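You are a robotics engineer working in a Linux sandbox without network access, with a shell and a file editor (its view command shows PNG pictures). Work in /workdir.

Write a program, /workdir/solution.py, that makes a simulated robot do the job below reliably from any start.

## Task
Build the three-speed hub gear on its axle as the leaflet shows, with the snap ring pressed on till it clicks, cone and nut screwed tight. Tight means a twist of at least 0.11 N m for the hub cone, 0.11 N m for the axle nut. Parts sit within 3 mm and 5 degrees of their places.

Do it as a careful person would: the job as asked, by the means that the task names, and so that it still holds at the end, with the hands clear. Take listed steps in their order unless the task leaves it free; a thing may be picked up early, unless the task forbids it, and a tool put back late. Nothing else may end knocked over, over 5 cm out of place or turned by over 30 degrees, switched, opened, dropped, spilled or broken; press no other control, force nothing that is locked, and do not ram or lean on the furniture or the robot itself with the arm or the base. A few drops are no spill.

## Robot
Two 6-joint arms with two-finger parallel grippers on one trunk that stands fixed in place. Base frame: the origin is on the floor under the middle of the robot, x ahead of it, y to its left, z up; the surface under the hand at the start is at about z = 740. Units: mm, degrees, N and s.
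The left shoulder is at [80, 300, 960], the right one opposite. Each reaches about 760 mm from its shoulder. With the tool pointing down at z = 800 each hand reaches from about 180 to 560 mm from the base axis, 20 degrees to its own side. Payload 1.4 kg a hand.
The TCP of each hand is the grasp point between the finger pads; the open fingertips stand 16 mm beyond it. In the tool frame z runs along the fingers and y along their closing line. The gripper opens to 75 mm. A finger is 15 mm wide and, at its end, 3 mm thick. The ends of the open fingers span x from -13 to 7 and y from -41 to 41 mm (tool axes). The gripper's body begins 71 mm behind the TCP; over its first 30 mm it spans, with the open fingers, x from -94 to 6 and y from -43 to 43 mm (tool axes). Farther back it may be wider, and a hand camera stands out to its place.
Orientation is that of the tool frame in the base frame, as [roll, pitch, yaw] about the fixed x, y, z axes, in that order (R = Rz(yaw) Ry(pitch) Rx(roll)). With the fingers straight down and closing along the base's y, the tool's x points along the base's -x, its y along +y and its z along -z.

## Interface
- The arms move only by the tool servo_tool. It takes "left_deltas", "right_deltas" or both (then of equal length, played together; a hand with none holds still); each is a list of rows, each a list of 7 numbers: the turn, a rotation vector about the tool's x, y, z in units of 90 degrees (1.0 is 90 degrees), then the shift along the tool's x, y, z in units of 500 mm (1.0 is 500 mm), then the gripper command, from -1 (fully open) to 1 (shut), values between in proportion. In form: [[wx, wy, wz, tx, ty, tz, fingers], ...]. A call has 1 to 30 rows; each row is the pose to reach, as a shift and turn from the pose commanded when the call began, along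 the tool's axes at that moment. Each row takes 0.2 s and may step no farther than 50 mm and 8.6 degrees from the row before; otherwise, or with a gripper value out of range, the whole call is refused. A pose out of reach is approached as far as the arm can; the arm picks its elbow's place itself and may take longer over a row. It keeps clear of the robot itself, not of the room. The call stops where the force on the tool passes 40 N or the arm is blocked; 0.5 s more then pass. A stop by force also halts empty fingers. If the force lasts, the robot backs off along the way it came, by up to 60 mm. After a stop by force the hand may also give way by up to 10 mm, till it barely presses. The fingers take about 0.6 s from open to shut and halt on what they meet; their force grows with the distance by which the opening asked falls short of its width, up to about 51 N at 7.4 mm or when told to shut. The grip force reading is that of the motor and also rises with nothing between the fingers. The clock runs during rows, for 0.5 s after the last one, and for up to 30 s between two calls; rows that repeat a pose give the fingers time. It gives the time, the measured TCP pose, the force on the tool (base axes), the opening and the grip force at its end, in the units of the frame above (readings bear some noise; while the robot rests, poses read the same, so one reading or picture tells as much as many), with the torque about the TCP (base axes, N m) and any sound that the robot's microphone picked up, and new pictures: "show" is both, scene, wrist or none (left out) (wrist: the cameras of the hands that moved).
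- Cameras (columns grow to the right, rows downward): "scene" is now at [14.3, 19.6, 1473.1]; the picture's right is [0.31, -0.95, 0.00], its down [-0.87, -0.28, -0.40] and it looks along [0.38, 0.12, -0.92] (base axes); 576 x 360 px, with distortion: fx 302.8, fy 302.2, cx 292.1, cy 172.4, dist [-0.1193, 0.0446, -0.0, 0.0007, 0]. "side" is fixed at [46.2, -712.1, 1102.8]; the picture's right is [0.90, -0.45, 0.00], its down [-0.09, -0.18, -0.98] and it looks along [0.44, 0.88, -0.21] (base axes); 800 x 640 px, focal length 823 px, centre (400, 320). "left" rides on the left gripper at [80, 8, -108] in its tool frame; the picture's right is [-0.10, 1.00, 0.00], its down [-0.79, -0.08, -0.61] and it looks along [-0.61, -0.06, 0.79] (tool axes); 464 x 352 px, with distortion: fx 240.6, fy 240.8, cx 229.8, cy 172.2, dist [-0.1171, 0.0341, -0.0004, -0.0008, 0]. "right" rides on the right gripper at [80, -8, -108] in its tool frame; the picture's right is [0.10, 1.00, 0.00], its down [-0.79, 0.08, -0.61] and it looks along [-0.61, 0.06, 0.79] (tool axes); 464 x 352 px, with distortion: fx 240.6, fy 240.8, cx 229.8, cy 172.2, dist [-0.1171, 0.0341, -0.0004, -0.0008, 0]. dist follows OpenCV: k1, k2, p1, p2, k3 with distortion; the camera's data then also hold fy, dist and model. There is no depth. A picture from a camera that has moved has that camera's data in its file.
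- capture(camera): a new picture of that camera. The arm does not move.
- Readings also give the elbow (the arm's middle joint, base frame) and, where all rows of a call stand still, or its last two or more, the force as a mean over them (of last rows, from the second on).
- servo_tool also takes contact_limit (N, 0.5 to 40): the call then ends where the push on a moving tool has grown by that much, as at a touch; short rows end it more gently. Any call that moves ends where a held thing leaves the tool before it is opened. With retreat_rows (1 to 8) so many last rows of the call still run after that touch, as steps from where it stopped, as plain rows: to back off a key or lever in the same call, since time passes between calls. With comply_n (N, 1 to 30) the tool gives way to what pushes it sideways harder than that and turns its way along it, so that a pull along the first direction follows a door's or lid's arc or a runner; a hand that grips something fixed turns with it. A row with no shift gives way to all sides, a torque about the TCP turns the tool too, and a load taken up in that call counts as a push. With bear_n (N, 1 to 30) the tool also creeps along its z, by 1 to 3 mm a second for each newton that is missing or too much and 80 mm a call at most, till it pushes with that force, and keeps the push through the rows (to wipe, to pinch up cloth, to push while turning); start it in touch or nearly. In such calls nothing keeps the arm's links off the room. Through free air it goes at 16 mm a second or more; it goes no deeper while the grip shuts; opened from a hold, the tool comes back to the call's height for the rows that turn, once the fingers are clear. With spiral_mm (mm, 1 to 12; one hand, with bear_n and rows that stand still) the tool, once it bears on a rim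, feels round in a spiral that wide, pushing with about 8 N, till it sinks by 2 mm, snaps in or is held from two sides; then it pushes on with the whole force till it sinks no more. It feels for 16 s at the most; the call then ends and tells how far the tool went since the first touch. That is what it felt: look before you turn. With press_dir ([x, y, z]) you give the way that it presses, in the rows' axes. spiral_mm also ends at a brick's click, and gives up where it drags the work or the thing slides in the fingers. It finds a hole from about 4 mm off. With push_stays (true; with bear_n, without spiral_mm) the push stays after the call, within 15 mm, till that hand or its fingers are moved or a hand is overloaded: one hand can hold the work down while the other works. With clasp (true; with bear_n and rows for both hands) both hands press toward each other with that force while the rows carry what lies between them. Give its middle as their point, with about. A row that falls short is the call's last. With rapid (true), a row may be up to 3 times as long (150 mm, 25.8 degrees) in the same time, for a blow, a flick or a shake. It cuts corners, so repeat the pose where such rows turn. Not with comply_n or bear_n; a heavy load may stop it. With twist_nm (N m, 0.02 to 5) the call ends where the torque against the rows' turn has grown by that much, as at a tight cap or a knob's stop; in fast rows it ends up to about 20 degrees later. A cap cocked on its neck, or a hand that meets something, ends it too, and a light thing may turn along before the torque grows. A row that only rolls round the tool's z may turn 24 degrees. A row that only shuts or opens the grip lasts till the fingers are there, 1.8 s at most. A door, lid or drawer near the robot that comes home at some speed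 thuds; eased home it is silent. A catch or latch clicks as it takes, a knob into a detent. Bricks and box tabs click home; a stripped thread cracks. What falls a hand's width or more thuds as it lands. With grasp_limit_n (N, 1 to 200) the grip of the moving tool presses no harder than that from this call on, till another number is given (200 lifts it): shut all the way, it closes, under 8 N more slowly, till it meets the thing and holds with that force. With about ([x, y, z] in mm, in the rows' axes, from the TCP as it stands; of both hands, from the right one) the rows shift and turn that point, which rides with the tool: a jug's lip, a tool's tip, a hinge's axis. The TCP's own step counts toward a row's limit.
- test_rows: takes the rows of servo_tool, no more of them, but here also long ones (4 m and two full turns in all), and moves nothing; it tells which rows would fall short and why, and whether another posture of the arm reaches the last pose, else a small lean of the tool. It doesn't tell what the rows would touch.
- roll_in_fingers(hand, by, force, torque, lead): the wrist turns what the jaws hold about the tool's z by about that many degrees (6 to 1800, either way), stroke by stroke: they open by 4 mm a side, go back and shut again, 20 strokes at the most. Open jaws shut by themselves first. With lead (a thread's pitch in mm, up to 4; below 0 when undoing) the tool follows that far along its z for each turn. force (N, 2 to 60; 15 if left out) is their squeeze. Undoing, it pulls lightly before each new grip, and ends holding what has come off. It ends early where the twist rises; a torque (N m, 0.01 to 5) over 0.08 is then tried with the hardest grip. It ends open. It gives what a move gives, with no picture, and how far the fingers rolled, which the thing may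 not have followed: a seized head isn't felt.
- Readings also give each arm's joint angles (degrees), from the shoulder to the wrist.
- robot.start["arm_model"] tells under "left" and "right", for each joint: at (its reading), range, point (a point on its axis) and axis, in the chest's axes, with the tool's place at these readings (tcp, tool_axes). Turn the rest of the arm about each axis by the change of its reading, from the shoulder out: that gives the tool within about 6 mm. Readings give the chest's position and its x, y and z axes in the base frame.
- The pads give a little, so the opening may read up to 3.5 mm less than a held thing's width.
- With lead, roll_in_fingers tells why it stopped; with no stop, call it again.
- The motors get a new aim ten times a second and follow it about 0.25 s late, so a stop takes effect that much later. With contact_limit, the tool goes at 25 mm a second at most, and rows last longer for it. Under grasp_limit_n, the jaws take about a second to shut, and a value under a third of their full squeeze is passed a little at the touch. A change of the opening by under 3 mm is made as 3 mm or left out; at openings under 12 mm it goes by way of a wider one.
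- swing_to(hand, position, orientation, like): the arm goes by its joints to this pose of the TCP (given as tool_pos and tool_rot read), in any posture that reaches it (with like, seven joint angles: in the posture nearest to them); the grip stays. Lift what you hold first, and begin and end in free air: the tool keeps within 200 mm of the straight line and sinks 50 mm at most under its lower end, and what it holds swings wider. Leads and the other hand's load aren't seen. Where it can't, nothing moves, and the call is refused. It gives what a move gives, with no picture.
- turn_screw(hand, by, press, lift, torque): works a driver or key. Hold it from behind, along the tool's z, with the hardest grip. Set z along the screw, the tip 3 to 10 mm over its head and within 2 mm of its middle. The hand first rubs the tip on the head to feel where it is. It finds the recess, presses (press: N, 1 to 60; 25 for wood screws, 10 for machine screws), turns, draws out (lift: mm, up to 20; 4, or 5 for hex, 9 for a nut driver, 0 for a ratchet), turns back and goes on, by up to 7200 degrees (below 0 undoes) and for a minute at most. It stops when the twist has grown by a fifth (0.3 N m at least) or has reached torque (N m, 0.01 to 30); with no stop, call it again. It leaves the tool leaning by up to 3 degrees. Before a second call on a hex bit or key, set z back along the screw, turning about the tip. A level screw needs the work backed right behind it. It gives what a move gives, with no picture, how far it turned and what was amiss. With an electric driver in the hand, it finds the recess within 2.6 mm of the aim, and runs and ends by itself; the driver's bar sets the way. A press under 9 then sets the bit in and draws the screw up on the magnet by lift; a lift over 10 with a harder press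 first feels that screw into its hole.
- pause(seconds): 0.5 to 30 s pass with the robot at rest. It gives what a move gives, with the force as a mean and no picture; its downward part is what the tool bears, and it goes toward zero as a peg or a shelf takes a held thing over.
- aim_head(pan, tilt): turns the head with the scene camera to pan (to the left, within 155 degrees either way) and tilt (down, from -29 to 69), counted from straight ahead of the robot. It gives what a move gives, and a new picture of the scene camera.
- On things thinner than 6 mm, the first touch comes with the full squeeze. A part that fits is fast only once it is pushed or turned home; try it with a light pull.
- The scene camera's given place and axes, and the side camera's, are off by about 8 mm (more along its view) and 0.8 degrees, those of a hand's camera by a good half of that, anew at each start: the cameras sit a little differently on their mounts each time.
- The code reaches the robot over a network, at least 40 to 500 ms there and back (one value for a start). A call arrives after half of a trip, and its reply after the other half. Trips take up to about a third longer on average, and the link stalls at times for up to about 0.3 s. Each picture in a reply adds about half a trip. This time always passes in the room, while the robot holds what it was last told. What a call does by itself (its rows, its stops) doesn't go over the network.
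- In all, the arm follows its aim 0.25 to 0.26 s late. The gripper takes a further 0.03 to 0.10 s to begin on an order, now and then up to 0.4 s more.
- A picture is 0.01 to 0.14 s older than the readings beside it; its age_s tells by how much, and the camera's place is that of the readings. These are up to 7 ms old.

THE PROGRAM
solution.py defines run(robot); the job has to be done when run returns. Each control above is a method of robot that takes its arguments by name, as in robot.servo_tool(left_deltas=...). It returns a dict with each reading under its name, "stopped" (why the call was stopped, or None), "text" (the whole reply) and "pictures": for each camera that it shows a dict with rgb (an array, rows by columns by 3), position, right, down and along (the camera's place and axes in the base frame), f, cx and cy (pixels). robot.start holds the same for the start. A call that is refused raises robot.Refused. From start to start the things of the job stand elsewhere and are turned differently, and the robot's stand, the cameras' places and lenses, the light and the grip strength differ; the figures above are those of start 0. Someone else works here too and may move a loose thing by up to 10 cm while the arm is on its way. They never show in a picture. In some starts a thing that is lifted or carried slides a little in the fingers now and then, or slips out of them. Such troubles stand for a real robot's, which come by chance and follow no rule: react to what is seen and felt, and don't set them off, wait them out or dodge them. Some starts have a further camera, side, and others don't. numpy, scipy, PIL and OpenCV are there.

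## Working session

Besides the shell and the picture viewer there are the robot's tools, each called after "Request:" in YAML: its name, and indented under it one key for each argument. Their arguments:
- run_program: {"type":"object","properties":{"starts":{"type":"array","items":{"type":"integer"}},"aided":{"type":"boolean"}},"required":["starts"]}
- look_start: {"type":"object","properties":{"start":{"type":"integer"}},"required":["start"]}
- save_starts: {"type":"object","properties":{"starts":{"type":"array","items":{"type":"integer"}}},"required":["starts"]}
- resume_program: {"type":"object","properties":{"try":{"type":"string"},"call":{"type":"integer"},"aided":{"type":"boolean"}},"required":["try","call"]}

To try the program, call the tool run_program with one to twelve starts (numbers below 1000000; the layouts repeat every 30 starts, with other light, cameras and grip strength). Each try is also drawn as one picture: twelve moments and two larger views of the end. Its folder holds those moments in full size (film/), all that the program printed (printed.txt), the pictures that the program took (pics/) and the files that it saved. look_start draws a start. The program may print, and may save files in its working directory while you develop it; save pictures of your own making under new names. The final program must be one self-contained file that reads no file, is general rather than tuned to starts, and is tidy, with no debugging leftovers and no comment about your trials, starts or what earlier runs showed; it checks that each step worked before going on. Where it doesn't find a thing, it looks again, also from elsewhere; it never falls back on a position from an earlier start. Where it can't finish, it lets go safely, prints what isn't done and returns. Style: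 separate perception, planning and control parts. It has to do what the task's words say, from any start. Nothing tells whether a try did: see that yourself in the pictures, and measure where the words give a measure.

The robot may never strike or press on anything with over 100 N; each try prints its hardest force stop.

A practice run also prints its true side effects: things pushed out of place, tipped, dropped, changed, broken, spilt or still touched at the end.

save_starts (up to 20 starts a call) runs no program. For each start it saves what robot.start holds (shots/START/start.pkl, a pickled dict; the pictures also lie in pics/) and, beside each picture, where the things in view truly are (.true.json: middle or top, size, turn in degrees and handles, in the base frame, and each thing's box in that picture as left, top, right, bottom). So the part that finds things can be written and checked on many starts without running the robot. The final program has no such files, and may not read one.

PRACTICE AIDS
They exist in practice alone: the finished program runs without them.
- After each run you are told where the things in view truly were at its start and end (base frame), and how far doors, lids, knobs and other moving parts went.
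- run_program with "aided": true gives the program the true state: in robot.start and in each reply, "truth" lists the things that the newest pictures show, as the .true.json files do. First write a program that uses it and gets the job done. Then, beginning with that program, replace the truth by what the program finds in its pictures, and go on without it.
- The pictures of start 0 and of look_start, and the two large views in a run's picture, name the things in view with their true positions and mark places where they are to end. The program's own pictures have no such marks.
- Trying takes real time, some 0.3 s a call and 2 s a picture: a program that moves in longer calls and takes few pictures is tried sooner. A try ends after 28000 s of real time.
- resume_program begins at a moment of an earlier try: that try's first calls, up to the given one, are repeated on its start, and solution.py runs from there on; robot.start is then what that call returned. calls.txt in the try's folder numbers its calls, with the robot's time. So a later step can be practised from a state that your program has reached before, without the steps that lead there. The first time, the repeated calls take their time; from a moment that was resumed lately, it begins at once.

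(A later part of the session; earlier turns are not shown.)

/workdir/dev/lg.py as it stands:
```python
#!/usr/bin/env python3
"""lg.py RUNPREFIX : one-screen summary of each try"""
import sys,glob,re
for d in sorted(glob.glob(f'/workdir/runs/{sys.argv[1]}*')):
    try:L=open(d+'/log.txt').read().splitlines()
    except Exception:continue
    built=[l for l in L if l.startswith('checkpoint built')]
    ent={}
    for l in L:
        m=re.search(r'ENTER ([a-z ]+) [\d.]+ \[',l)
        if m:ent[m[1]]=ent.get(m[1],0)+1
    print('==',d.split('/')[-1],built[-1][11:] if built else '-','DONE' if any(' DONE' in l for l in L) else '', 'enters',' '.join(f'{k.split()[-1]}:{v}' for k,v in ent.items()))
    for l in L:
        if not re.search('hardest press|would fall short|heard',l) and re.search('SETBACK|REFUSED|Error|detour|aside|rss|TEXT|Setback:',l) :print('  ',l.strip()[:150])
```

Request:
run_program:
  starts: [12,17,18,24,29,176,178,44,49,53]
  aided: true

```text
start 12: the program ran to its end; ended at 5169 s after 3049 calls; force stops 0; side effects: pedal frame tipped; pedal frame was pushed out of place; picture: runs/067_start12/film.png
truly, at the start (base frame, mm): planet cage middle [549.0, 148.0, 749.0], turned 12.0 degrees; pinion pin middle [312.0, -7.0, 764.0], turned -90.0 degrees; planet pinion middle [514.0, 308.0, 745.0], turned 143.0 degrees; pinion pin middle [312.0, -47.0, 764.0], turned -90.0 degrees; planet pinion middle [455.0, 170.0, 745.0], turned -151.0 degrees; pinion pin middle [312.0, -87.0, 764.0], turned -90.0 degrees; planet pinion middle [307.0, 247.0, 745.0], turned -6.0 degrees; cage plate middle [369.0, -22.0, 762.0], turned -50.0 degrees; sliding clutch middle [481.0, 100.0, 749.0], turned 118.0 degrees; gear ring middle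 [298.0, 349.0, 760.0], turned 126.0 degrees; clutch spring middle [556.0, 5.0, 749.0], turned 113.0 degrees; pawl middle [445.0, 41.0, 747.0], turned -22.0 degrees; ball ring middle [586.0, 352.0, 750.0], turned -26.0 degrees; sprocket driver middle [410.0, 425.0, 754.0], turned -70.0 degrees; sprocket middle [389.0, -107.0, 762.0], turned -80.0 degrees; hub ball race middle [356.0, -187.0, 762.0], turned -90.0 degrees
truly, at the end (base frame, mm): planet cage middle [408.0, 130.0, 791.0], turned 54.0 degrees; pinion pin middle [312.0, -7.0, 764.0], turned -90.0 degrees; planet pinion middle [514.0, 308.0, 745.0], turned 143.0 degrees; pinion pin middle [312.0, -47.0, 764.0], turned -90.0 degrees; planet pinion middle [455.0, 170.0, 745.0], turned -151.0 degrees; pinion pin middle [312.0, -87.0, 764.0], turned -90.0 degrees; planet pinion middle [307.0, 247.0, 745.0], turned -6.0 degrees; cage plate middle [369.0, -22.0, 762.0], turned -50.0 degrees; sliding clutch middle [499.0, 127.0, 749.0], turned 119.0 degrees; gear ring middle [407.0, 129.0, 808.0], turned 36.0 degrees; clutch spring middle [408.0, 130.0, 819.0], turned 105.0 degrees; ball ring middle [408.0, 130.0, 832.0], turned -65.0 degrees; sprocket driver middle [408.0, 129.0, 846.0], turned -108.0 degrees; sprocket middle [371.0, -19.0, 767.0], turned -58.0 degrees; hub ball race middle [408.0, 129.0, 859.0], turned -54.0 degrees; snap ring middle [408.0, 129.0, 854.0], turned -50.0 degrees

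start 17: the program ran to its end; ended at 3525 s after 1977 calls; force stops 0; side effects: pedal tread1 tipped; pedal tread1 was pushed out of place; picture: runs/067_start17/film.png
truly, at the start (base frame, mm): planet cage middle [338.0, 392.0, 749.0], turned 61.0 degrees; pinion pin middle [415.0, -31.0, 764.0], turned -88.0 degrees; planet pinion middle [385.0, 50.0, 745.0], turned 1.0 degrees; pinion pin middle [417.0, -71.0, 764.0], turned -88.0 degrees; planet pinion middle [546.0, 39.0, 745.0], turned -177.0 degrees; pinion pin middle [418.0, -111.0, 764.0], turned -88.0 degrees; planet pinion middle [297.0, 88.0, 745.0], turned 55.0 degrees; cage plate middle [473.0, -44.0, 762.0], turned -48.0 degrees; sliding clutch middle [649.0, 378.0, 749.0], turned -159.0 degrees; gear ring middle [496.0, 339.0, 760.0], turned -65.0 degrees; clutch spring middle [601.0, -30.0, 749.0], turned 88.0 degrees; pawl middle [338.0, -68.0, 747.0], turned 127.0 degrees; pawl middle [477.0, -292.0, 747.0], turned 155.0 degrees; ball ring middle [576.0, 224.0, 750.0], turned -92.0 degrees; sprocket driver middle [493.0, 439.0, 754.0], turned -180.0 degrees; sprocket middle [496.0, -128.0, 762.0], turned -78.0 degrees
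truly, at the end (base frame, mm): planet cage middle [458.0, 80.0, 791.0], turned 13.0 degrees; pinion pin middle [415.0, -31.0, 764.0], turned -88.0 degrees; planet pinion middle [385.0, 50.0, 745.0], turned 1.0 degrees; pinion pin middle [417.0, -71.0, 764.0], turned -88.0 degrees; planet pinion middle [546.0, 39.0, 745.0], turned -177.0 degrees; pinion pin middle [418.0, -111.0, 764.0], turned -88.0 degrees; planet pinion middle [297.0, 88.0, 745.0], turned 55.0 degrees; cage plate middle [473.0, -44.0, 762.0], turned -48.0 degrees; sliding clutch middle [458.0, 80.0, 819.0], turned 151.0 degrees; gear ring middle [457.0, 80.0, 808.0], turned 26.0 degrees; pawl middle [465.0, 64.0, 829.0], turned -155.0 degrees; pawl middle [450.0, 95.0, 829.0], turned -154.0 degrees; ball ring middle [457.0, 80.0, 832.0], turned -108.0 degrees; sprocket driver middle [458.0, 80.0, 846.0], turned 143.0 degrees; sprocket middle [520.0, -131.0, 761.0], turned -107.0 degrees; hub ball race middle [458.0, 80.0, 859.0], turned -60.0 degrees

start 18: the program ran to its end; ended at 1087 s after 758 calls; force stops 0; side effects: none; picture: runs/067_start18/film.png
truly, at the start (base frame, mm): planet cage middle [439.0, 298.0, 749.0], turned 56.0 degrees; pinion pin middle [291.0, -75.0, 764.0], turned -78.0 degrees; planet pinion middle [429.0, 377.0, 745.0], turned 10.0 degrees; pinion pin middle [299.0, -114.0, 764.0], turned -78.0 degrees; planet pinion middle [497.0, 89.0, 745.0], turned 131.0 degrees; pinion pin middle [308.0, -154.0, 764.0], turned -78.0 degrees; planet pinion middle [300.0, 444.0, 745.0], turned -41.0 degrees; cage plate middle [350.0, -78.0, 762.0], turned -38.0 degrees; sliding clutch middle [324.0, 372.0, 749.0], turned 0.0 degrees; gear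 ring middle [567.0, 200.0, 760.0], turned 126.0 degrees; clutch spring middle [613.0, 108.0, 749.0], turned 62.0 degrees; pawl middle [515.0, -47.0, 747.0], turned -9.0 degrees; ball ring middle [272.0, 136.0, 750.0], turned -119.0 degrees; sprocket driver middle [362.0, 232.0, 754.0], turned -174.0 degrees; sprocket middle [387.0, -156.0, 762.0], turned -68.0 degrees; hub ball race middle [372.0, -242.0, 762.0], turned -78.0 degrees
truly, at the end (base frame, mm): planet cage middle [408.0, 80.0, 791.0], turned 15.0 degrees; pinion pin middle [291.0, -75.0, 764.0], turned -78.0 degrees; planet pinion middle [429.0, 377.0, 745.0], turned 10.0 degrees; pinion pin middle [299.0, -114.0, 764.0], turned -78.0 degrees; planet pinion middle [497.0, 89.0, 745.0], turned 131.0 degrees; pinion pin middle [308.0, -154.0, 764.0], turned -78.0 degrees; planet pinion middle [300.0, 444.0, 745.0], turned -41.0 degrees; cage plate middle [350.0, -78.0, 762.0], turned -38.0 degrees; sliding clutch middle [408.0, 80.0, 819.0], turned -82.0 degrees; gear ring middle [408.0, 80.0, 808.0], turned 62.0 degrees; clutch spring middle [409.0, 80.0, 838.0], turned -160.0 degrees; pawl middle [515.0, -47.0, 747.0], turned -9.0 degrees; pawl middle [510.0, -187.0, 747.0], turned -99.0 degrees; ball ring middle [272.0, 136.0, 750.0], turned -119.0 degrees; sprocket driver middle [362.0, 232.0, 754.0], turned -174.0 degrees; sprocket middle [387.0, -156.0, 762.0], turned -68.0 degrees
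solution.py:2563: RuntimeWarning: invalid value encountered in scalar divide
  swept = (low + high) / 2 + angle / count * (eased(math.ceil(abs(angle) / count / 3) + 2) - 0.5)

start 24: the program ran to its end; ended at 3082 s after 1756 calls; force stops 0; side effects: none; picture: runs/067_start24/film.png
truly, at the start (base frame, mm): planet cage middle [536.0, 103.0, 749.0], turned 95.0 degrees; pinion pin middle [403.0, -47.0, 764.0], turned -92.0 degrees; planet pinion middle [575.0, 398.0, 745.0], turned -48.0 degrees; pinion pin middle [402.0, -87.0, 764.0], turned -92.0 degrees; planet pinion middle [449.0, 343.0, 745.0], turned -68.0 degrees; pinion pin middle [401.0, -127.0, 764.0], turned -92.0 degrees; planet pinion middle [531.0, 166.0, 745.0], turned 63.0 degrees; cage plate middle [460.0, -64.0, 762.0], turned -52.0 degrees; sliding clutch middle [500.0, 320.0, 749.0], turned -119.0 degrees; gear ring middle [336.0, 231.0, 760.0], turned 42.0 degrees; clutch spring middle [411.0, 256.0, 749.0], turned 140.0 degrees; pawl middle [631.0, -55.0, 747.0], turned -127.0 degrees; pawl middle [305.0, -249.0, 747.0], turned 48.0 degrees; ball ring middle [517.0, 235.0, 750.0], turned -126.0 degrees; sprocket driver middle [391.0, 70.0, 754.0], turned 4.0 degrees; sprocket middle [477.0, -149.0, 762.0], turned -82.0 degrees
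truly, at the end (base frame, mm): planet cage middle [459.0, 80.0, 791.0], turned 70.0 degrees; pinion pin middle [403.0, -47.0, 764.0], turned -92.0 degrees; planet pinion middle [575.0, 398.0, 745.0], turned -48.0 degrees; pinion pin middle [402.0, -87.0, 764.0], turned -92.0 degrees; planet pinion middle [449.0, 343.0, 745.0], turned -68.0 degrees; pinion pin middle [401.0, -127.0, 764.0], turned -92.0 degrees; planet pinion middle [531.0, 166.0, 745.0], turned 63.0 degrees; cage plate middle [460.0, -64.0, 762.0], turned -52.0 degrees; sliding clutch middle [459.0, 80.0, 819.0], turned -144.0 degrees; gear ring middle [459.0, 81.0, 808.0], turned -116.0 degrees; clutch spring middle [458.0, 80.0, 838.0], turned -98.0 degrees; pawl middle [474.0, 74.0, 829.0], turned 64.0 degrees; pawl middle [443.0, 89.0, 829.0], turned 64.0 degrees; ball ring middle [458.0, 80.0, 832.0], turned -141.0 degrees; sprocket driver middle [458.0, 80.0, 846.0], turned 37.0 degrees; sprocket middle [457.0, 80.0, 849.0], turned -81.0 degrees

start 29: the program ran to its end; ended at 3015 s after 1923 calls; force stops 0; side effects: none; picture: runs/067_start29/film.png
truly, at the start (base frame, mm): planet cage middle [373.0, -68.0, 749.0], turned -6.0 degrees; pinion pin middle [439.0, -183.0, 764.0], turned -96.0 degrees; planet pinion middle [655.0, 76.0, 745.0], turned -168.0 degrees; pinion pin middle [434.0, -223.0, 764.0], turned -96.0 degrees; planet pinion middle [483.0, 239.0, 745.0], turned -141.0 degrees; pinion pin middle [429.0, -263.0, 764.0], turned -96.0 degrees; planet pinion middle [396.0, 34.0, 745.0], turned -102.0 degrees; cage plate middle [494.0, -205.0, 762.0], turned -56.0 degrees; sliding clutch middle [455.0, 103.0, 749.0], turned -3.0 degrees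; gear ring middle [332.0, 169.0, 760.0], turned 128.0 degrees; clutch spring middle [584.0, -37.0, 749.0], turned -80.0 degrees; pawl middle [328.0, -319.0, 747.0], turned 85.0 degrees; pawl middle [633.0, -154.0, 747.0], turned 52.0 degrees; ball ring middle [603.0, 223.0, 750.0], turned 116.0 degrees; sprocket driver middle [447.0, -100.0, 754.0], turned -94.0 degrees; sprocket middle [504.0, -291.0, 762.0], turned -86.0 degrees
truly, at the end (base frame, mm): planet cage middle [508.0, -70.0, 791.0], turned 10.0 degrees; pinion pin middle [439.0, -183.0, 764.0], turned -96.0 degrees; planet pinion middle [655.0, 76.0, 745.0], turned -168.0 degrees; pinion pin middle [434.0, -223.0, 764.0], turned -96.0 degrees; planet pinion middle [483.0, 239.0, 745.0], turned -141.0 degrees; pinion pin middle [429.0, -263.0, 764.0], turned -96.0 degrees; planet pinion middle [396.0, 34.0, 745.0], turned -102.0 degrees; cage plate middle [494.0, -205.0, 762.0], turned -56.0 degrees; sliding clutch middle [508.0, -70.0, 819.0], turned 1.0 degrees; gear ring middle [508.0, -71.0, 808.0], turned -166.0 degrees; clutch spring middle [503.0, -84.0, 837.0], turned 46.0 degrees; pawl middle [504.0, -54.0, 829.0], turned -166.0 degrees; ball ring middle [441.0, 141.0, 750.0], turned 105.0 degrees; sprocket driver middle [386.0, -135.0, 754.0], turned -98.0 degrees; sprocket middle [504.0, -291.0, 762.0], turned -86.0 degrees; hub ball race middle [462.0, -367.0, 762.0], turned -96.0 degrees

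start 176: the program ran to its end; ended at 2389 s after 1532 calls; force stops 0; side effects: none; picture: runs/067_start176/film.png
truly, at the start (base frame, mm): planet cage middle [299.0, -166.0, 749.0], turned -143.0 degrees; pinion pin middle [493.0, -200.0, 764.0], turned -105.0 degrees; planet pinion middle [325.0, 40.0, 745.0], turned -127.0 degrees; pinion pin middle [483.0, -239.0, 764.0], turned -105.0 degrees; planet pinion middle [580.0, 58.0, 745.0], turned 49.0 degrees; pinion pin middle [472.0, -277.0, 764.0], turned -105.0 degrees; planet pinion middle [477.0, 236.0, 745.0], turned -98.0 degrees; cage plate middle [545.0, -230.0, 762.0], turned -65.0 degrees; sliding clutch middle [330.0, 99.0, 749.0], turned -148.0 degrees; gear ring middle [564.0, -20.0, 760.0], turned -90.0 degrees; clutch spring middle [537.0, -498.0, 749.0], turned -68.0 degrees; pawl middle [490.0, -482.0, 747.0], turned 67.0 degrees; pawl middle [498.0, -144.0, 742.0], turned -94.0 degrees; ball ring middle [558.0, 175.0, 750.0], turned -103.0 degrees; sprocket driver middle [380.0, -44.0, 754.0], turned -59.0 degrees; sprocket middle [541.0, -316.0, 762.0], turned -95.0 degrees
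truly, at the end (base frame, mm): planet cage middle [458.0, -120.0, 791.0], turned -138.0 degrees; pinion pin middle [493.0, -200.0, 764.0], turned -105.0 degrees; planet pinion middle [325.0, 40.0, 745.0], turned -127.0 degrees; pinion pin middle [483.0, -239.0, 764.0], turned -105.0 degrees; planet pinion middle [580.0, 58.0, 745.0], turned 49.0 degrees; pinion pin middle [472.0, -277.0, 764.0], turned -105.0 degrees; planet pinion middle [477.0, 236.0, 745.0], turned -98.0 degrees; cage plate middle [544.0, -230.0, 762.0], turned -65.0 degrees; sliding clutch middle [458.0, -120.0, 819.0], turned -176.0 degrees; gear ring middle [457.0, -120.0, 808.0], turned 152.0 degrees; clutch spring middle [459.0, -120.0, 838.0], turned -21.0 degrees; pawl middle [465.0, -105.0, 829.0], turned 152.0 degrees; pawl middle [449.0, -135.0, 829.0], turned -28.0 degrees; ball ring middle [458.0, -120.0, 832.0], turned -135.0 degrees; sprocket driver middle [458.0, -120.0, 846.0], turned -64.0 degrees; sprocket middle [458.0, -119.0, 849.0], turned -63.0 degrees

start 178: the program ran to its end; ended at 2415 s after 1463 calls; force stops 0; side effects: none; picture: runs/067_start178/film.png
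truly, at the start (base frame, mm): planet cage middle [285.0, 137.0, 749.0], turned -175.0 degrees; pinion pin middle [375.0, -71.0, 764.0], turned -85.0 degrees; planet pinion middle [340.0, 2.0, 745.0], turned -174.0 degrees; pinion pin middle [379.0, -111.0, 764.0], turned -85.0 degrees; planet pinion middle [327.0, -151.0, 745.0], turned -9.0 degrees; pinion pin middle [382.0, -151.0, 764.0], turned -85.0 degrees; planet pinion middle [257.0, 77.0, 745.0], turned 99.0 degrees; cage plate middle [433.0, -81.0, 762.0], turned -45.0 degrees; sliding clutch middle [495.0, 149.0, 749.0], turned -54.0 degrees; gear ring middle [463.0, 326.0, 760.0], turned -141.0 degrees; clutch spring middle [413.0, 1.0, 758.0], turned 116.0 degrees; pawl middle [374.0, -323.0, 747.0], turned -89.0 degrees; pawl middle [214.0, -344.0, 747.0], turned -77.0 degrees; ball ring middle [315.0, 243.0, 750.0], turned 118.0 degrees; sprocket driver middle [487.0, 43.0, 754.0], turned -60.0 degrees; sprocket middle [461.0, -163.0, 762.0], turned -75.0 degrees
truly, at the end (base frame, mm): planet cage middle [408.0, 30.0, 791.0], turned 158.0 degrees; pinion pin middle [375.0, -71.0, 764.0], turned -85.0 degrees; planet pinion middle [340.0, 2.0, 745.0], turned -174.0 degrees; pinion pin middle [379.0, -111.0, 764.0], turned -85.0 degrees; planet pinion middle [327.0, -151.0, 745.0], turned -9.0 degrees; pinion pin middle [382.0, -151.0, 764.0], turned -85.0 degrees; planet pinion middle [257.0, 77.0, 745.0], turned 99.0 degrees; cage plate middle [433.0, -81.0, 762.0], turned -45.0 degrees; sliding clutch middle [408.0, 30.0, 819.0], turned -64.0 degrees; gear ring middle [408.0, 30.0, 808.0], turned -179.0 degrees; clutch spring middle [408.0, 30.0, 838.0], turned 68.0 degrees; pawl middle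 [409.0, 47.0, 829.0], turned 1.0 degrees; pawl middle [408.0, 13.0, 829.0], turned -1.0 degrees; ball ring middle [409.0, 30.0, 832.0], turned 103.0 degrees; sprocket driver middle [409.0, 30.0, 846.0], turned -10.0 degrees; sprocket middle [409.0, 30.0, 849.0], turned -11.0 degrees

start 44: the program ran to its end; ended at 3256 s after 1907 calls; force stops 0; side effects: pedal tread1 tipped; pedal tread1 was pushed out of place; picture: runs/067_start44/film.png
truly, at the start (base frame, mm): planet cage middle [514.0, 319.0, 749.0], turned 137.0 degrees; pinion pin middle [349.0, 23.0, 764.0], turned -97.0 degrees; planet pinion middle [395.0, 417.0, 745.0], turned 84.0 degrees; pinion pin middle [344.0, -17.0, 764.0], turned -97.0 degrees; planet pinion middle [298.0, 444.0, 745.0], turned 114.0 degrees; pinion pin middle [339.0, -56.0, 764.0], turned -97.0 degrees; planet pinion middle [461.0, 216.0, 745.0], turned 6.0 degrees; cage plate middle [404.0, 1.0, 762.0], turned -57.0 degrees; sliding clutch middle [449.0, 485.0, 749.0], turned 47.0 degrees; gear ring middle [596.0, 407.0, 760.0], turned 87.0 degrees; clutch spring middle [572.0, 232.0, 749.0], turned -76.0 degrees; pawl middle [343.0, 86.0, 747.0], turned 157.0 degrees; pawl middle [527.0, 15.0, 747.0], turned -36.0 degrees; ball ring middle [616.0, 117.0, 750.0], turned 91.0 degrees; sprocket driver middle [549.0, -104.0, 754.0], turned 19.0 degrees; sprocket middle [413.0, -86.0, 762.0], turned -87.0 degrees
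truly, at the end (base frame, mm): planet cage middle [458.0, 130.0, 791.0], turned 126.0 degrees; pinion pin middle [349.0, 23.0, 764.0], turned -97.0 degrees; planet pinion middle [395.0, 417.0, 745.0], turned 84.0 degrees; pinion pin middle [344.0, -17.0, 764.0], turned -97.0 degrees; planet pinion middle [298.0, 444.0, 745.0], turned 114.0 degrees; pinion pin middle [339.0, -56.0, 764.0], turned -97.0 degrees; planet pinion middle [461.0, 216.0, 745.0], turned 6.0 degrees; cage plate middle [407.0, -1.0, 765.0], turned -63.0 degrees; sliding clutch middle [458.0, 130.0, 819.0], turned -5.0 degrees; gear ring middle [457.0, 130.0, 808.0], turned 138.0 degrees; clutch spring middle [458.0, 130.0, 838.0], turned -87.0 degrees; pawl middle [468.0, 143.0, 829.0], turned -42.0 degrees; ball ring middle [457.0, 130.0, 832.0], turned 108.0 degrees; sprocket driver middle [458.0, 130.0, 846.0], turned 42.0 degrees; sprocket middle [447.0, -19.0, 759.0], turned -80.0 degrees; hub ball race middle [458.0, 130.0, 859.0], turned -132.0 degrees

start 49: the program ran to its end; ended at 853 s after 532 calls; force stops 0; side effects: none; picture: runs/067_start49/film.png
truly, at the start (base frame, mm): planet cage middle [495.0, 197.0, 749.0], turned 135.0 degrees; pinion pin middle [391.0, -190.0, 764.0], turned -90.0 degrees; planet pinion middle [489.0, 0.0, 745.0], turned -150.0 degrees; pinion pin middle [391.0, -230.0, 764.0], turned -90.0 degrees; planet pinion middle [417.0, -44.0, 745.0], turned 176.0 degrees; pinion pin middle [391.0, -270.0, 764.0], turned -90.0 degrees; planet pinion middle [639.0, 310.0, 745.0], turned 170.0 degrees; cage plate middle [448.0, -205.0, 762.0], turned -50.0 degrees; sliding clutch middle [391.0, 231.0, 749.0], turned -104.0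 degrees; gear ring middle [381.0, 18.0, 760.0], turned -148.0 degrees; clutch spring middle [623.0, -136.0, 749.0], turned 54.0 degrees; pawl middle [321.0, -380.0, 747.0], turned 61.0 degrees; pawl middle [305.0, -282.0, 747.0], turned -73.0 degrees; ball ring middle [564.0, 96.0, 750.0], turned -52.0 degrees; sprocket driver middle [595.0, -241.0, 754.0], turned -10.0 degrees; sprocket middle [468.0, -290.0, 762.0], turned -80.0 degrees
truly, at the end (base frame, mm): planet cage middle [458.0, -70.0, 791.0], turned 82.0 degrees; pinion pin middle [391.0, -190.0, 764.0], turned -90.0 degrees; planet pinion middle [489.0, 0.0, 745.0], turned -150.0 degrees; pinion pin middle [391.0, -230.0, 764.0], turned -90.0 degrees; planet pinion middle [432.0, 103.0, 745.0], turned 148.0 degrees; pinion pin middle [391.0, -270.0, 764.0], turned -90.0 degrees; planet pinion middle [639.0, 310.0, 745.0], turned 170.0 degrees; cage plate middle [448.0, -205.0, 762.0], turned -50.0 degrees; sliding clutch middle [458.0, -70.0, 819.0], turned -152.0 degrees; gear ring middle [458.0, -69.0, 808.0], turned 148.0 degrees; clutch spring middle [458.0, -70.0, 838.0], turned 54.0 degrees; pawl middle [321.0, -380.0, 747.0], turned 61.0 degrees; pawl middle [305.0, -282.0, 747.0], turned -73.0 degrees; ball ring middle [564.0, 96.0, 750.0], turned -52.0 degrees; sprocket driver middle [595.0, -241.0, 754.0], turned -10.0 degrees; sprocket middle [468.0, -290.0, 762.0], turned -80.0 degrees
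solution.py:2563: RuntimeWarning: invalid value encountered in scalar divide
  swept = (low + high) / 2 + angle / count * (eased(math.ceil(abs(angle) / count / 3) + 2) - 0.5)

start 53: the program ran to its end; ended at 2792 s after 1605 calls; force stops 0; side effects: none; picture: runs/067_start53/film.png
truly, at the start (base frame, mm): planet cage middle [439.0, -180.0, 749.0], turned -22.0 degrees; pinion pin middle [515.0, -107.0, 764.0], turned -84.0 degrees; planet pinion middle [482.0, 48.0, 745.0], turned -97.0 degrees; pinion pin middle [519.0, -147.0, 764.0], turned -84.0 degrees; planet pinion middle [415.0, 301.0, 745.0], turned 19.0 degrees; pinion pin middle [524.0, -186.0, 764.0], turned -84.0 degrees; planet pinion middle [606.0, 303.0, 745.0], turned 155.0 degrees; cage plate middle [573.0, -116.0, 762.0], turned -44.0 degrees; sliding clutch middle [409.0, 155.0, 749.0], turned -68.0 degrees; gear ring middle [421.0, -84.0, 760.0], turned -176.0 degrees; clutch spring middle [590.0, -390.0, 749.0], turned 60.0 degrees; pawl middle [447.0, -352.0, 747.0], turned 65.0 degrees; pawl middle [355.0, -169.0, 747.0], turned -113.0 degrees; ball ring middle [484.0, 177.0, 750.0], turned 55.0 degrees; sprocket driver middle [621.0, 37.0, 754.0], turned -46.0 degrees; sprocket middle [602.0, -198.0, 762.0], turned -74.0 degrees
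truly, at the end (base frame, mm): planet cage middle [508.0, -20.0, 791.0], turned -51.0 degrees; pinion pin middle [515.0, -107.0, 764.0], turned -84.0 degrees; planet pinion middle [482.0, 48.0, 745.0], turned -97.0 degrees; pinion pin middle [519.0, -147.0, 764.0], turned -84.0 degrees; planet pinion middle [415.0, 301.0, 745.0], turned 19.0 degrees; pinion pin middle [523.0, -186.0, 764.0], turned -84.0 degrees; planet pinion middle [606.0, 303.0, 745.0], turned 155.0 degrees; cage plate middle [573.0, -116.0, 762.0], turned -44.0 degrees; sliding clutch middle [508.0, -19.0, 819.0], turned -75.0 degrees; gear ring middle [508.0, -19.0, 808.0], turned 46.0 degrees; clutch spring middle [508.0, -20.0, 838.0], turned 63.0 degrees; pawl middle [496.0, -7.0, 829.0], turned 48.0 degrees; pawl middle [521.0, -31.0, 829.0], turned 46.0 degrees; ball ring middle [508.0, -19.0, 832.0], turned 31.0 degrees; sprocket driver middle [508.0, -20.0, 846.0], turned -53.0 degrees; sprocket middle [508.0, -20.0, 849.0], turned -55.0 degrees
```

```bash
cd /workdir; sed -i "s/re.search('SETBACK|/re.search('todrop|DROPPED|GAVEUP|SETBACK|/" dev/lg.py; python dev/lg.py 067 | grep -v "test drop" | sed -E 's/ +/ /g; s/stopped in row [0-9]+ \((left|right) hand\): //; s/; the commanded.*//' | cut -c1-150
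```

```text
== 067_start12 built10 call 3045 t 2414 enters cage:2 ring:2 spring:2 pawl:2 ring:1 driver:2 ring:1 race:1 cone:1 nut:1
 c0 todrop ['sliding clutch', 'sprocket', 'hub cone']
 c211 DROPPED sliding clutch [396.7 98.9 917.5]
 c305 SETBACK the sliding clutch is not where it was
 c410 SETBACK the sliding clutch is not where it was
 c493 detour sliding clutch right -10.0 26.2 [284. 81.1 765.6] 29.9 31
 c503 SETBACK the sliding clutch is not where it was
 c605 SETBACK the sliding clutch is not where it was
 c688 detour sliding clutch right -10.0 13.9 [284. 81.1 765.6] 29.9 31
 c698 SETBACK the sliding clutch is not where it was
 c795 SETBACK the sliding clutch is not where it was
 c878 detour sliding clutch right 20.0 -28.7 [284. 77.5 765.7] 30.2 31
 c888 SETBACK the sliding clutch is not where it was
 c888 GAVEUP the sliding clutch could not be fitted
 c1012 SETBACK the parts at the axle do not look as they should
 c1110 SETBACK the clutch spring is not on the axle
 c1195 SETBACK the clutch spring was not found
 c1275 SETBACK the clutch spring was not found
 c1355 SETBACK the clutch spring was not found
 c1435 SETBACK the clutch spring was not found
 c1515 SETBACK the clutch spring was not found
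 c1595 SETBACK the clutch spring was not found
 c1595 GAVEUP the clutch spring could not be fitted
 c1652 detour pawl right 38.0 100.3 [502.4 47.6 763.5] 0.0 27
 c1876 SETBACK the left arm stopped: the held thing left the tool
 c1960 detour sprocket right 20.0 -2.6 [284.1 105.5 755.7] 30.2 74
 c1981 DROPPED sprocket [335.4 45.8 844. ]
 c2076 SETBACK the sprocket is not where it was
 c2169 SETBACK the sprocket is not where it was
 c2252 SETBACK the sprocket was not found
 c2332 SETBACK the sprocket was not found
 c2412 SETBACK the sprocket was not found
 c2492 SETBACK the sprocket was not found
 c2492 GAVEUP the sprocket could not be fitted
 c2628 DROPPED hub cone [373.2 146.5 916. ]
 c2837 detour axle nut left 0.0 -93.4 [451.9 248. 759.4] 0.0 33
 c3049 rss 388 cpu 289.8
== 067_start17 built12 call 1973 t 1813 enters cage:2 clutch:1 ring:2 spring:1 pawl:2 ring:1 driver:2 ring:1 race:1 cone:1 nut:1
 c0 todrop ['sliding clutch', 'clutch spring', 'hub cone']
 c234 DROPPED sliding clutch [456.3 124.4 906.7]
 c454 DROPPED clutch spring [593.6 -15.8 784.5]
 c850 SETBACK the right arm stopped: the held thing left the tool
 c943 SETBACK the sprocket is not where it was
 c1036 SETBACK the sprocket is not where it was
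 c1129 SETBACK the sprocket is not where it was
 c1212 SETBACK the sprocket was not found
 c1292 SETBACK the sprocket was not found
 c1372 SETBACK the sprocket was not found
 c1452 SETBACK the sprocket was not found
 c1452 GAVEUP the sprocket could not be fitted
 c1588 DROPPED hub cone [479.9 282.7 784.8]
 c1977 rss 415 cpu 206.3
== 067_start176 built13 call 1528 t 1410 enters cage:2 clutch:1 ring:2 spring:1 pawl:2 ring:1 driver:2 sprocket:1 ring:1 race:1 cone:1 nut:1
 c0 todrop ['sprocket driver', 'clutch spring', 'axle nut']
 c142 detour hub cone left 48.0 39.8 [388.1 57.8 759.2] 0.0 40.8
 c176 detour pawl right 0.0 -5.2 [ 367.3 -225.1 756.6] 89.5 21
 c416 DROPPED clutch spring [ 526.6 -494.2 782.8]
 c551 detour pawl right 20.0 -89.6 [450. -5.5 764.7] 0.0 27
 c654 detour pawl right -34.0 88.6 [439.7 132. 756.7] -30.6 27
 c827 DROPPED sprocket driver [403.2 -92.6 921.6]
 c1279 DROPPED axle nut [435.3 76.4 852.3]
 c1532 rss 401 cpu 169.9
== 067_start178 built13 call 1459 t 1445 enters cage:2 clutch:1 ring:2 spring:1 pawl:2 ring:1 driver:2 sprocket:1 ring:1 race:1 cone:1 nut:1
 c0 todrop ['clutch spring', 'hub cone', 'sliding clutch']
 c138 detour clutch spring right 45.0 56.9 [418.2 129.1 763. ] 0.0 30
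 c159 DROPPED clutch spring [403.9 -31.3 808.6]
 c244 detour clutch spring right 45.0 57.1 [418.2 129.1 763. ] 0.0 30
 c364 DROPPED sliding clutch [510.1 138.5 864.8]
 c667 detour pawl right -30.0 20.5 [259.9 -6.6 764.3] -89.2 27
 c889 SETBACK the fingers missed the sprocket
 c1080 DROPPED hub cone [321. 298.7 823.8]
 c1463 rss 405 cpu 183.2
== 067_start18 built4 call 746 t 682 enters cage:2 clutch:1 ring:2 spring:1
 c0 todrop ['ball race', 'clutch spring', 'snap ring']
 c322 SETBACK the clutch spring is not where it was
 c427 DROPPED clutch spring [547.7 119.9 938.6]
 c521 SETBACK the clutch spring is not where it was
 c614 SETBACK the clutch spring is not where it was
 ValueError: cannot convert float NaN to integer
 c758 rss 394 cpu 97.2
== 067_start24 built13 call 1752 t 1718 enters cage:2 clutch:1 ring:2 spring:1 pawl:2 ring:1 driver:2 sprocket:1 ring:1 race:1 cone:1 nut:1
 c0 todrop ['clutch spring', 'hub cone', 'snap ring']
 c362 DROPPED clutch spring [421.7 95. 911.2]
 c446 detour clutch spring left 42.0 -6.4 [416.1 194.3 763.4] 0.0 30
 c456 SETBACK the clutch spring is not where it was
 c539 detour clutch spring left 38.0 1.4 [343.3 170.7 758.2] -91.4 30
 c574 detour clutch spring left -34.0 88.6 [413.7 195.1 758.3] 0.0 30
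 c975 DROPPED snap ring [475.3 -23.4 881.6]
 c1059 detour snap ring right 30.0 72.0 [336.8 20.3 757.8] 0.0 59.9
 c1224 DROPPED hub cone [273.9 62.3 786.2]
 c1438 detour axle nut left 20.0 81.4 [449.6 192.7 760.2] 0.0 33
 c1495 SETBACK the left arm stopped: the held thing left the tool
 c1756 rss 425 cpu 199.5
== 067_start29 built5 call 720 t 883 enters cage:2 clutch:1 ring:2 pawl:2 ring:136
 c0 todrop ['clutch spring', 'sprocket', 'sprocket driver']
 c348 DROPPED clutch spring [492.6 -54.5 912.8]
 c432 SETBACK there is no way to take the clutch spring
 c432 SETBACK there is no way to take the clutch spring
 c512 SETBACK there is no way to take the clutch spring
 c512 SETBACK there is no way to take the clutch spring
 c512 SETBACK there is no way to take the clutch spring
 c592 SETBACK there is no way to take the clutch spring
 c592 SETBACK there is no way to take the clutch spring
 c592 GAVEUP the clutch spring could not be fitted
 c902 SETBACK the ball ring does not go in
 c1031 SETBACK the ball ring does not go in
 c1033 aside 42.5 [-0.7 -0. -0.7]
 c1200 SETBACK the ball ring does not go in
 c1333 SETBACK the ball ring does not go in
 c1335 aside 42.9 [-0.7 0. -0.7]
 c1489 SETBACK the ball ring does not go in
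 c1617 SETBACK the ball ring does not go in
 c1619 aside 43.3 [-0.7 0. -0.7]
 c1777 SETBACK the ball ring does not go in
 c1903 SETBACK the ball ring does not go in
 c1903 GAVEUP the ball ring could not be fitted
 c1905 aside 41.4 [-0.7 0. -0.7]
 c1923 rss 420 cpu 365.1
== 067_start44 built12 call 1903 t 1720 enters cage:3 clutch:1 ring:2 spring:1 pawl:2 ring:1 driver:2 ring:1 race:1 cone:2 nut:1
 c0 todrop ['sprocket', 'clutch spring', 'ball race']
 c356 DROPPED clutch spring [579.4 249.6 872. ]
 c768 DROPPED sprocket [441.7 96.8 924.5]
 c862 SETBACK the sprocket is not where it was
 c955 SETBACK the sprocket is not where it was
 c1048 SETBACK the sprocket is not where it was
 c1131 SETBACK the sprocket was not found
 c1211 SETBACK the sprocket was not found
 c1291 SETBACK the sprocket was not found
 c1371 SETBACK the sprocket was not found
 c1371 GAVEUP the sprocket could not be fitted
 c1462 DROPPED ball race [425.8 147.6 911.8]
 c1907 rss 429 cpu 196.1
== 067_start49 built4 call 520 t 662 enters cage:2 clutch:1 ring:2 spring:1
 c0 todrop ['sprocket', 'sliding clutch', 'axle nut']
 c146 detour planet pinion left 45.0 44.7 [416. 112.2 757.2] 0.0 30.8
 c268 DROPPED sliding clutch [443.4 132.8 833.5]
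 ValueError: cannot convert float NaN to integer
 c532 rss 425 cpu 101.6
== 067_start53 built12 call 1601 t 1552 enters cage:2 clutch:1 ring:2 spring:1 pawl:4 ring:1 driver:2 sprocket:1 race:1 cone:1 nut:1
 c0 todrop ['hub cone', 'clutch spring', 'snap ring']
 c356 DROPPED clutch spring [ 572.4 -168.4 858.2]
 c834 DROPPED snap ring [499.5 -39.4 910.4]
 c918 SETBACK there is no way to take the snap ring
 c918 SETBACK there is no way to take the snap ring
 c998 SETBACK there is no way to take the snap ring
 c998 SETBACK there is no way to take the snap ring
 c998 SETBACK there is no way to take the snap ring
 c1078 SETBACK there is no way to take the snap ring
 c1078 SETBACK there is no way to take the snap ring
 c1078 GAVEUP the snap ring could not be fitted
 c1157 SETBACK the fingers do not get round the hub cone
 c1186 DROPPED hub cone [593.1 60.5 856.2]
 c1605 rss 408 cpu 182.4
```

```bash
cd /workdir; wc src/* dev/devkit.py dev/x*.py
```

```text
    14     37    294 src/00_head.py
   122    414   3172 src/10_geometry.py
    83    506   4112 src/20_kinematics.py
   125    714   6039 src/30_shapes.py
    57    333   2826 src/32_models.py
   109    619   5163 src/34_parts.py
    58    295   2699 src/36_leaflet.py
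   290   1915  15401 src/40_vision.py
    46    271   2199 src/42_colour.py
   129    725   6535 src/45_calibration.py
   132    750   6453 src/47_finding.py
   338   2293  18385 src/48_survey.py
   225   1659  14116 src/49_gauging.py
   416   3101  24983 src/50_planning.py
   200    936   9000 src/60_arm.py
   532   3060  28043 src/70_handling.py
    99    351   3812 src/80_job.py
    65    226   3708 dev/devkit.py
    12     25    434 dev/x1.py
    39    114   2424 dev/x2.py
    46    144   2309 dev/x3.py
    44    141   2130 dev/x3h.py
    13     22   1020 dev/x4.py
    16     30    983 dev/x5.py
     9     21    617 dev/x6.py
    39    136   2076 dev/x_ctl.py
    14     33    871 dev/x_sweep.py
  3272  18871 169804 total
```

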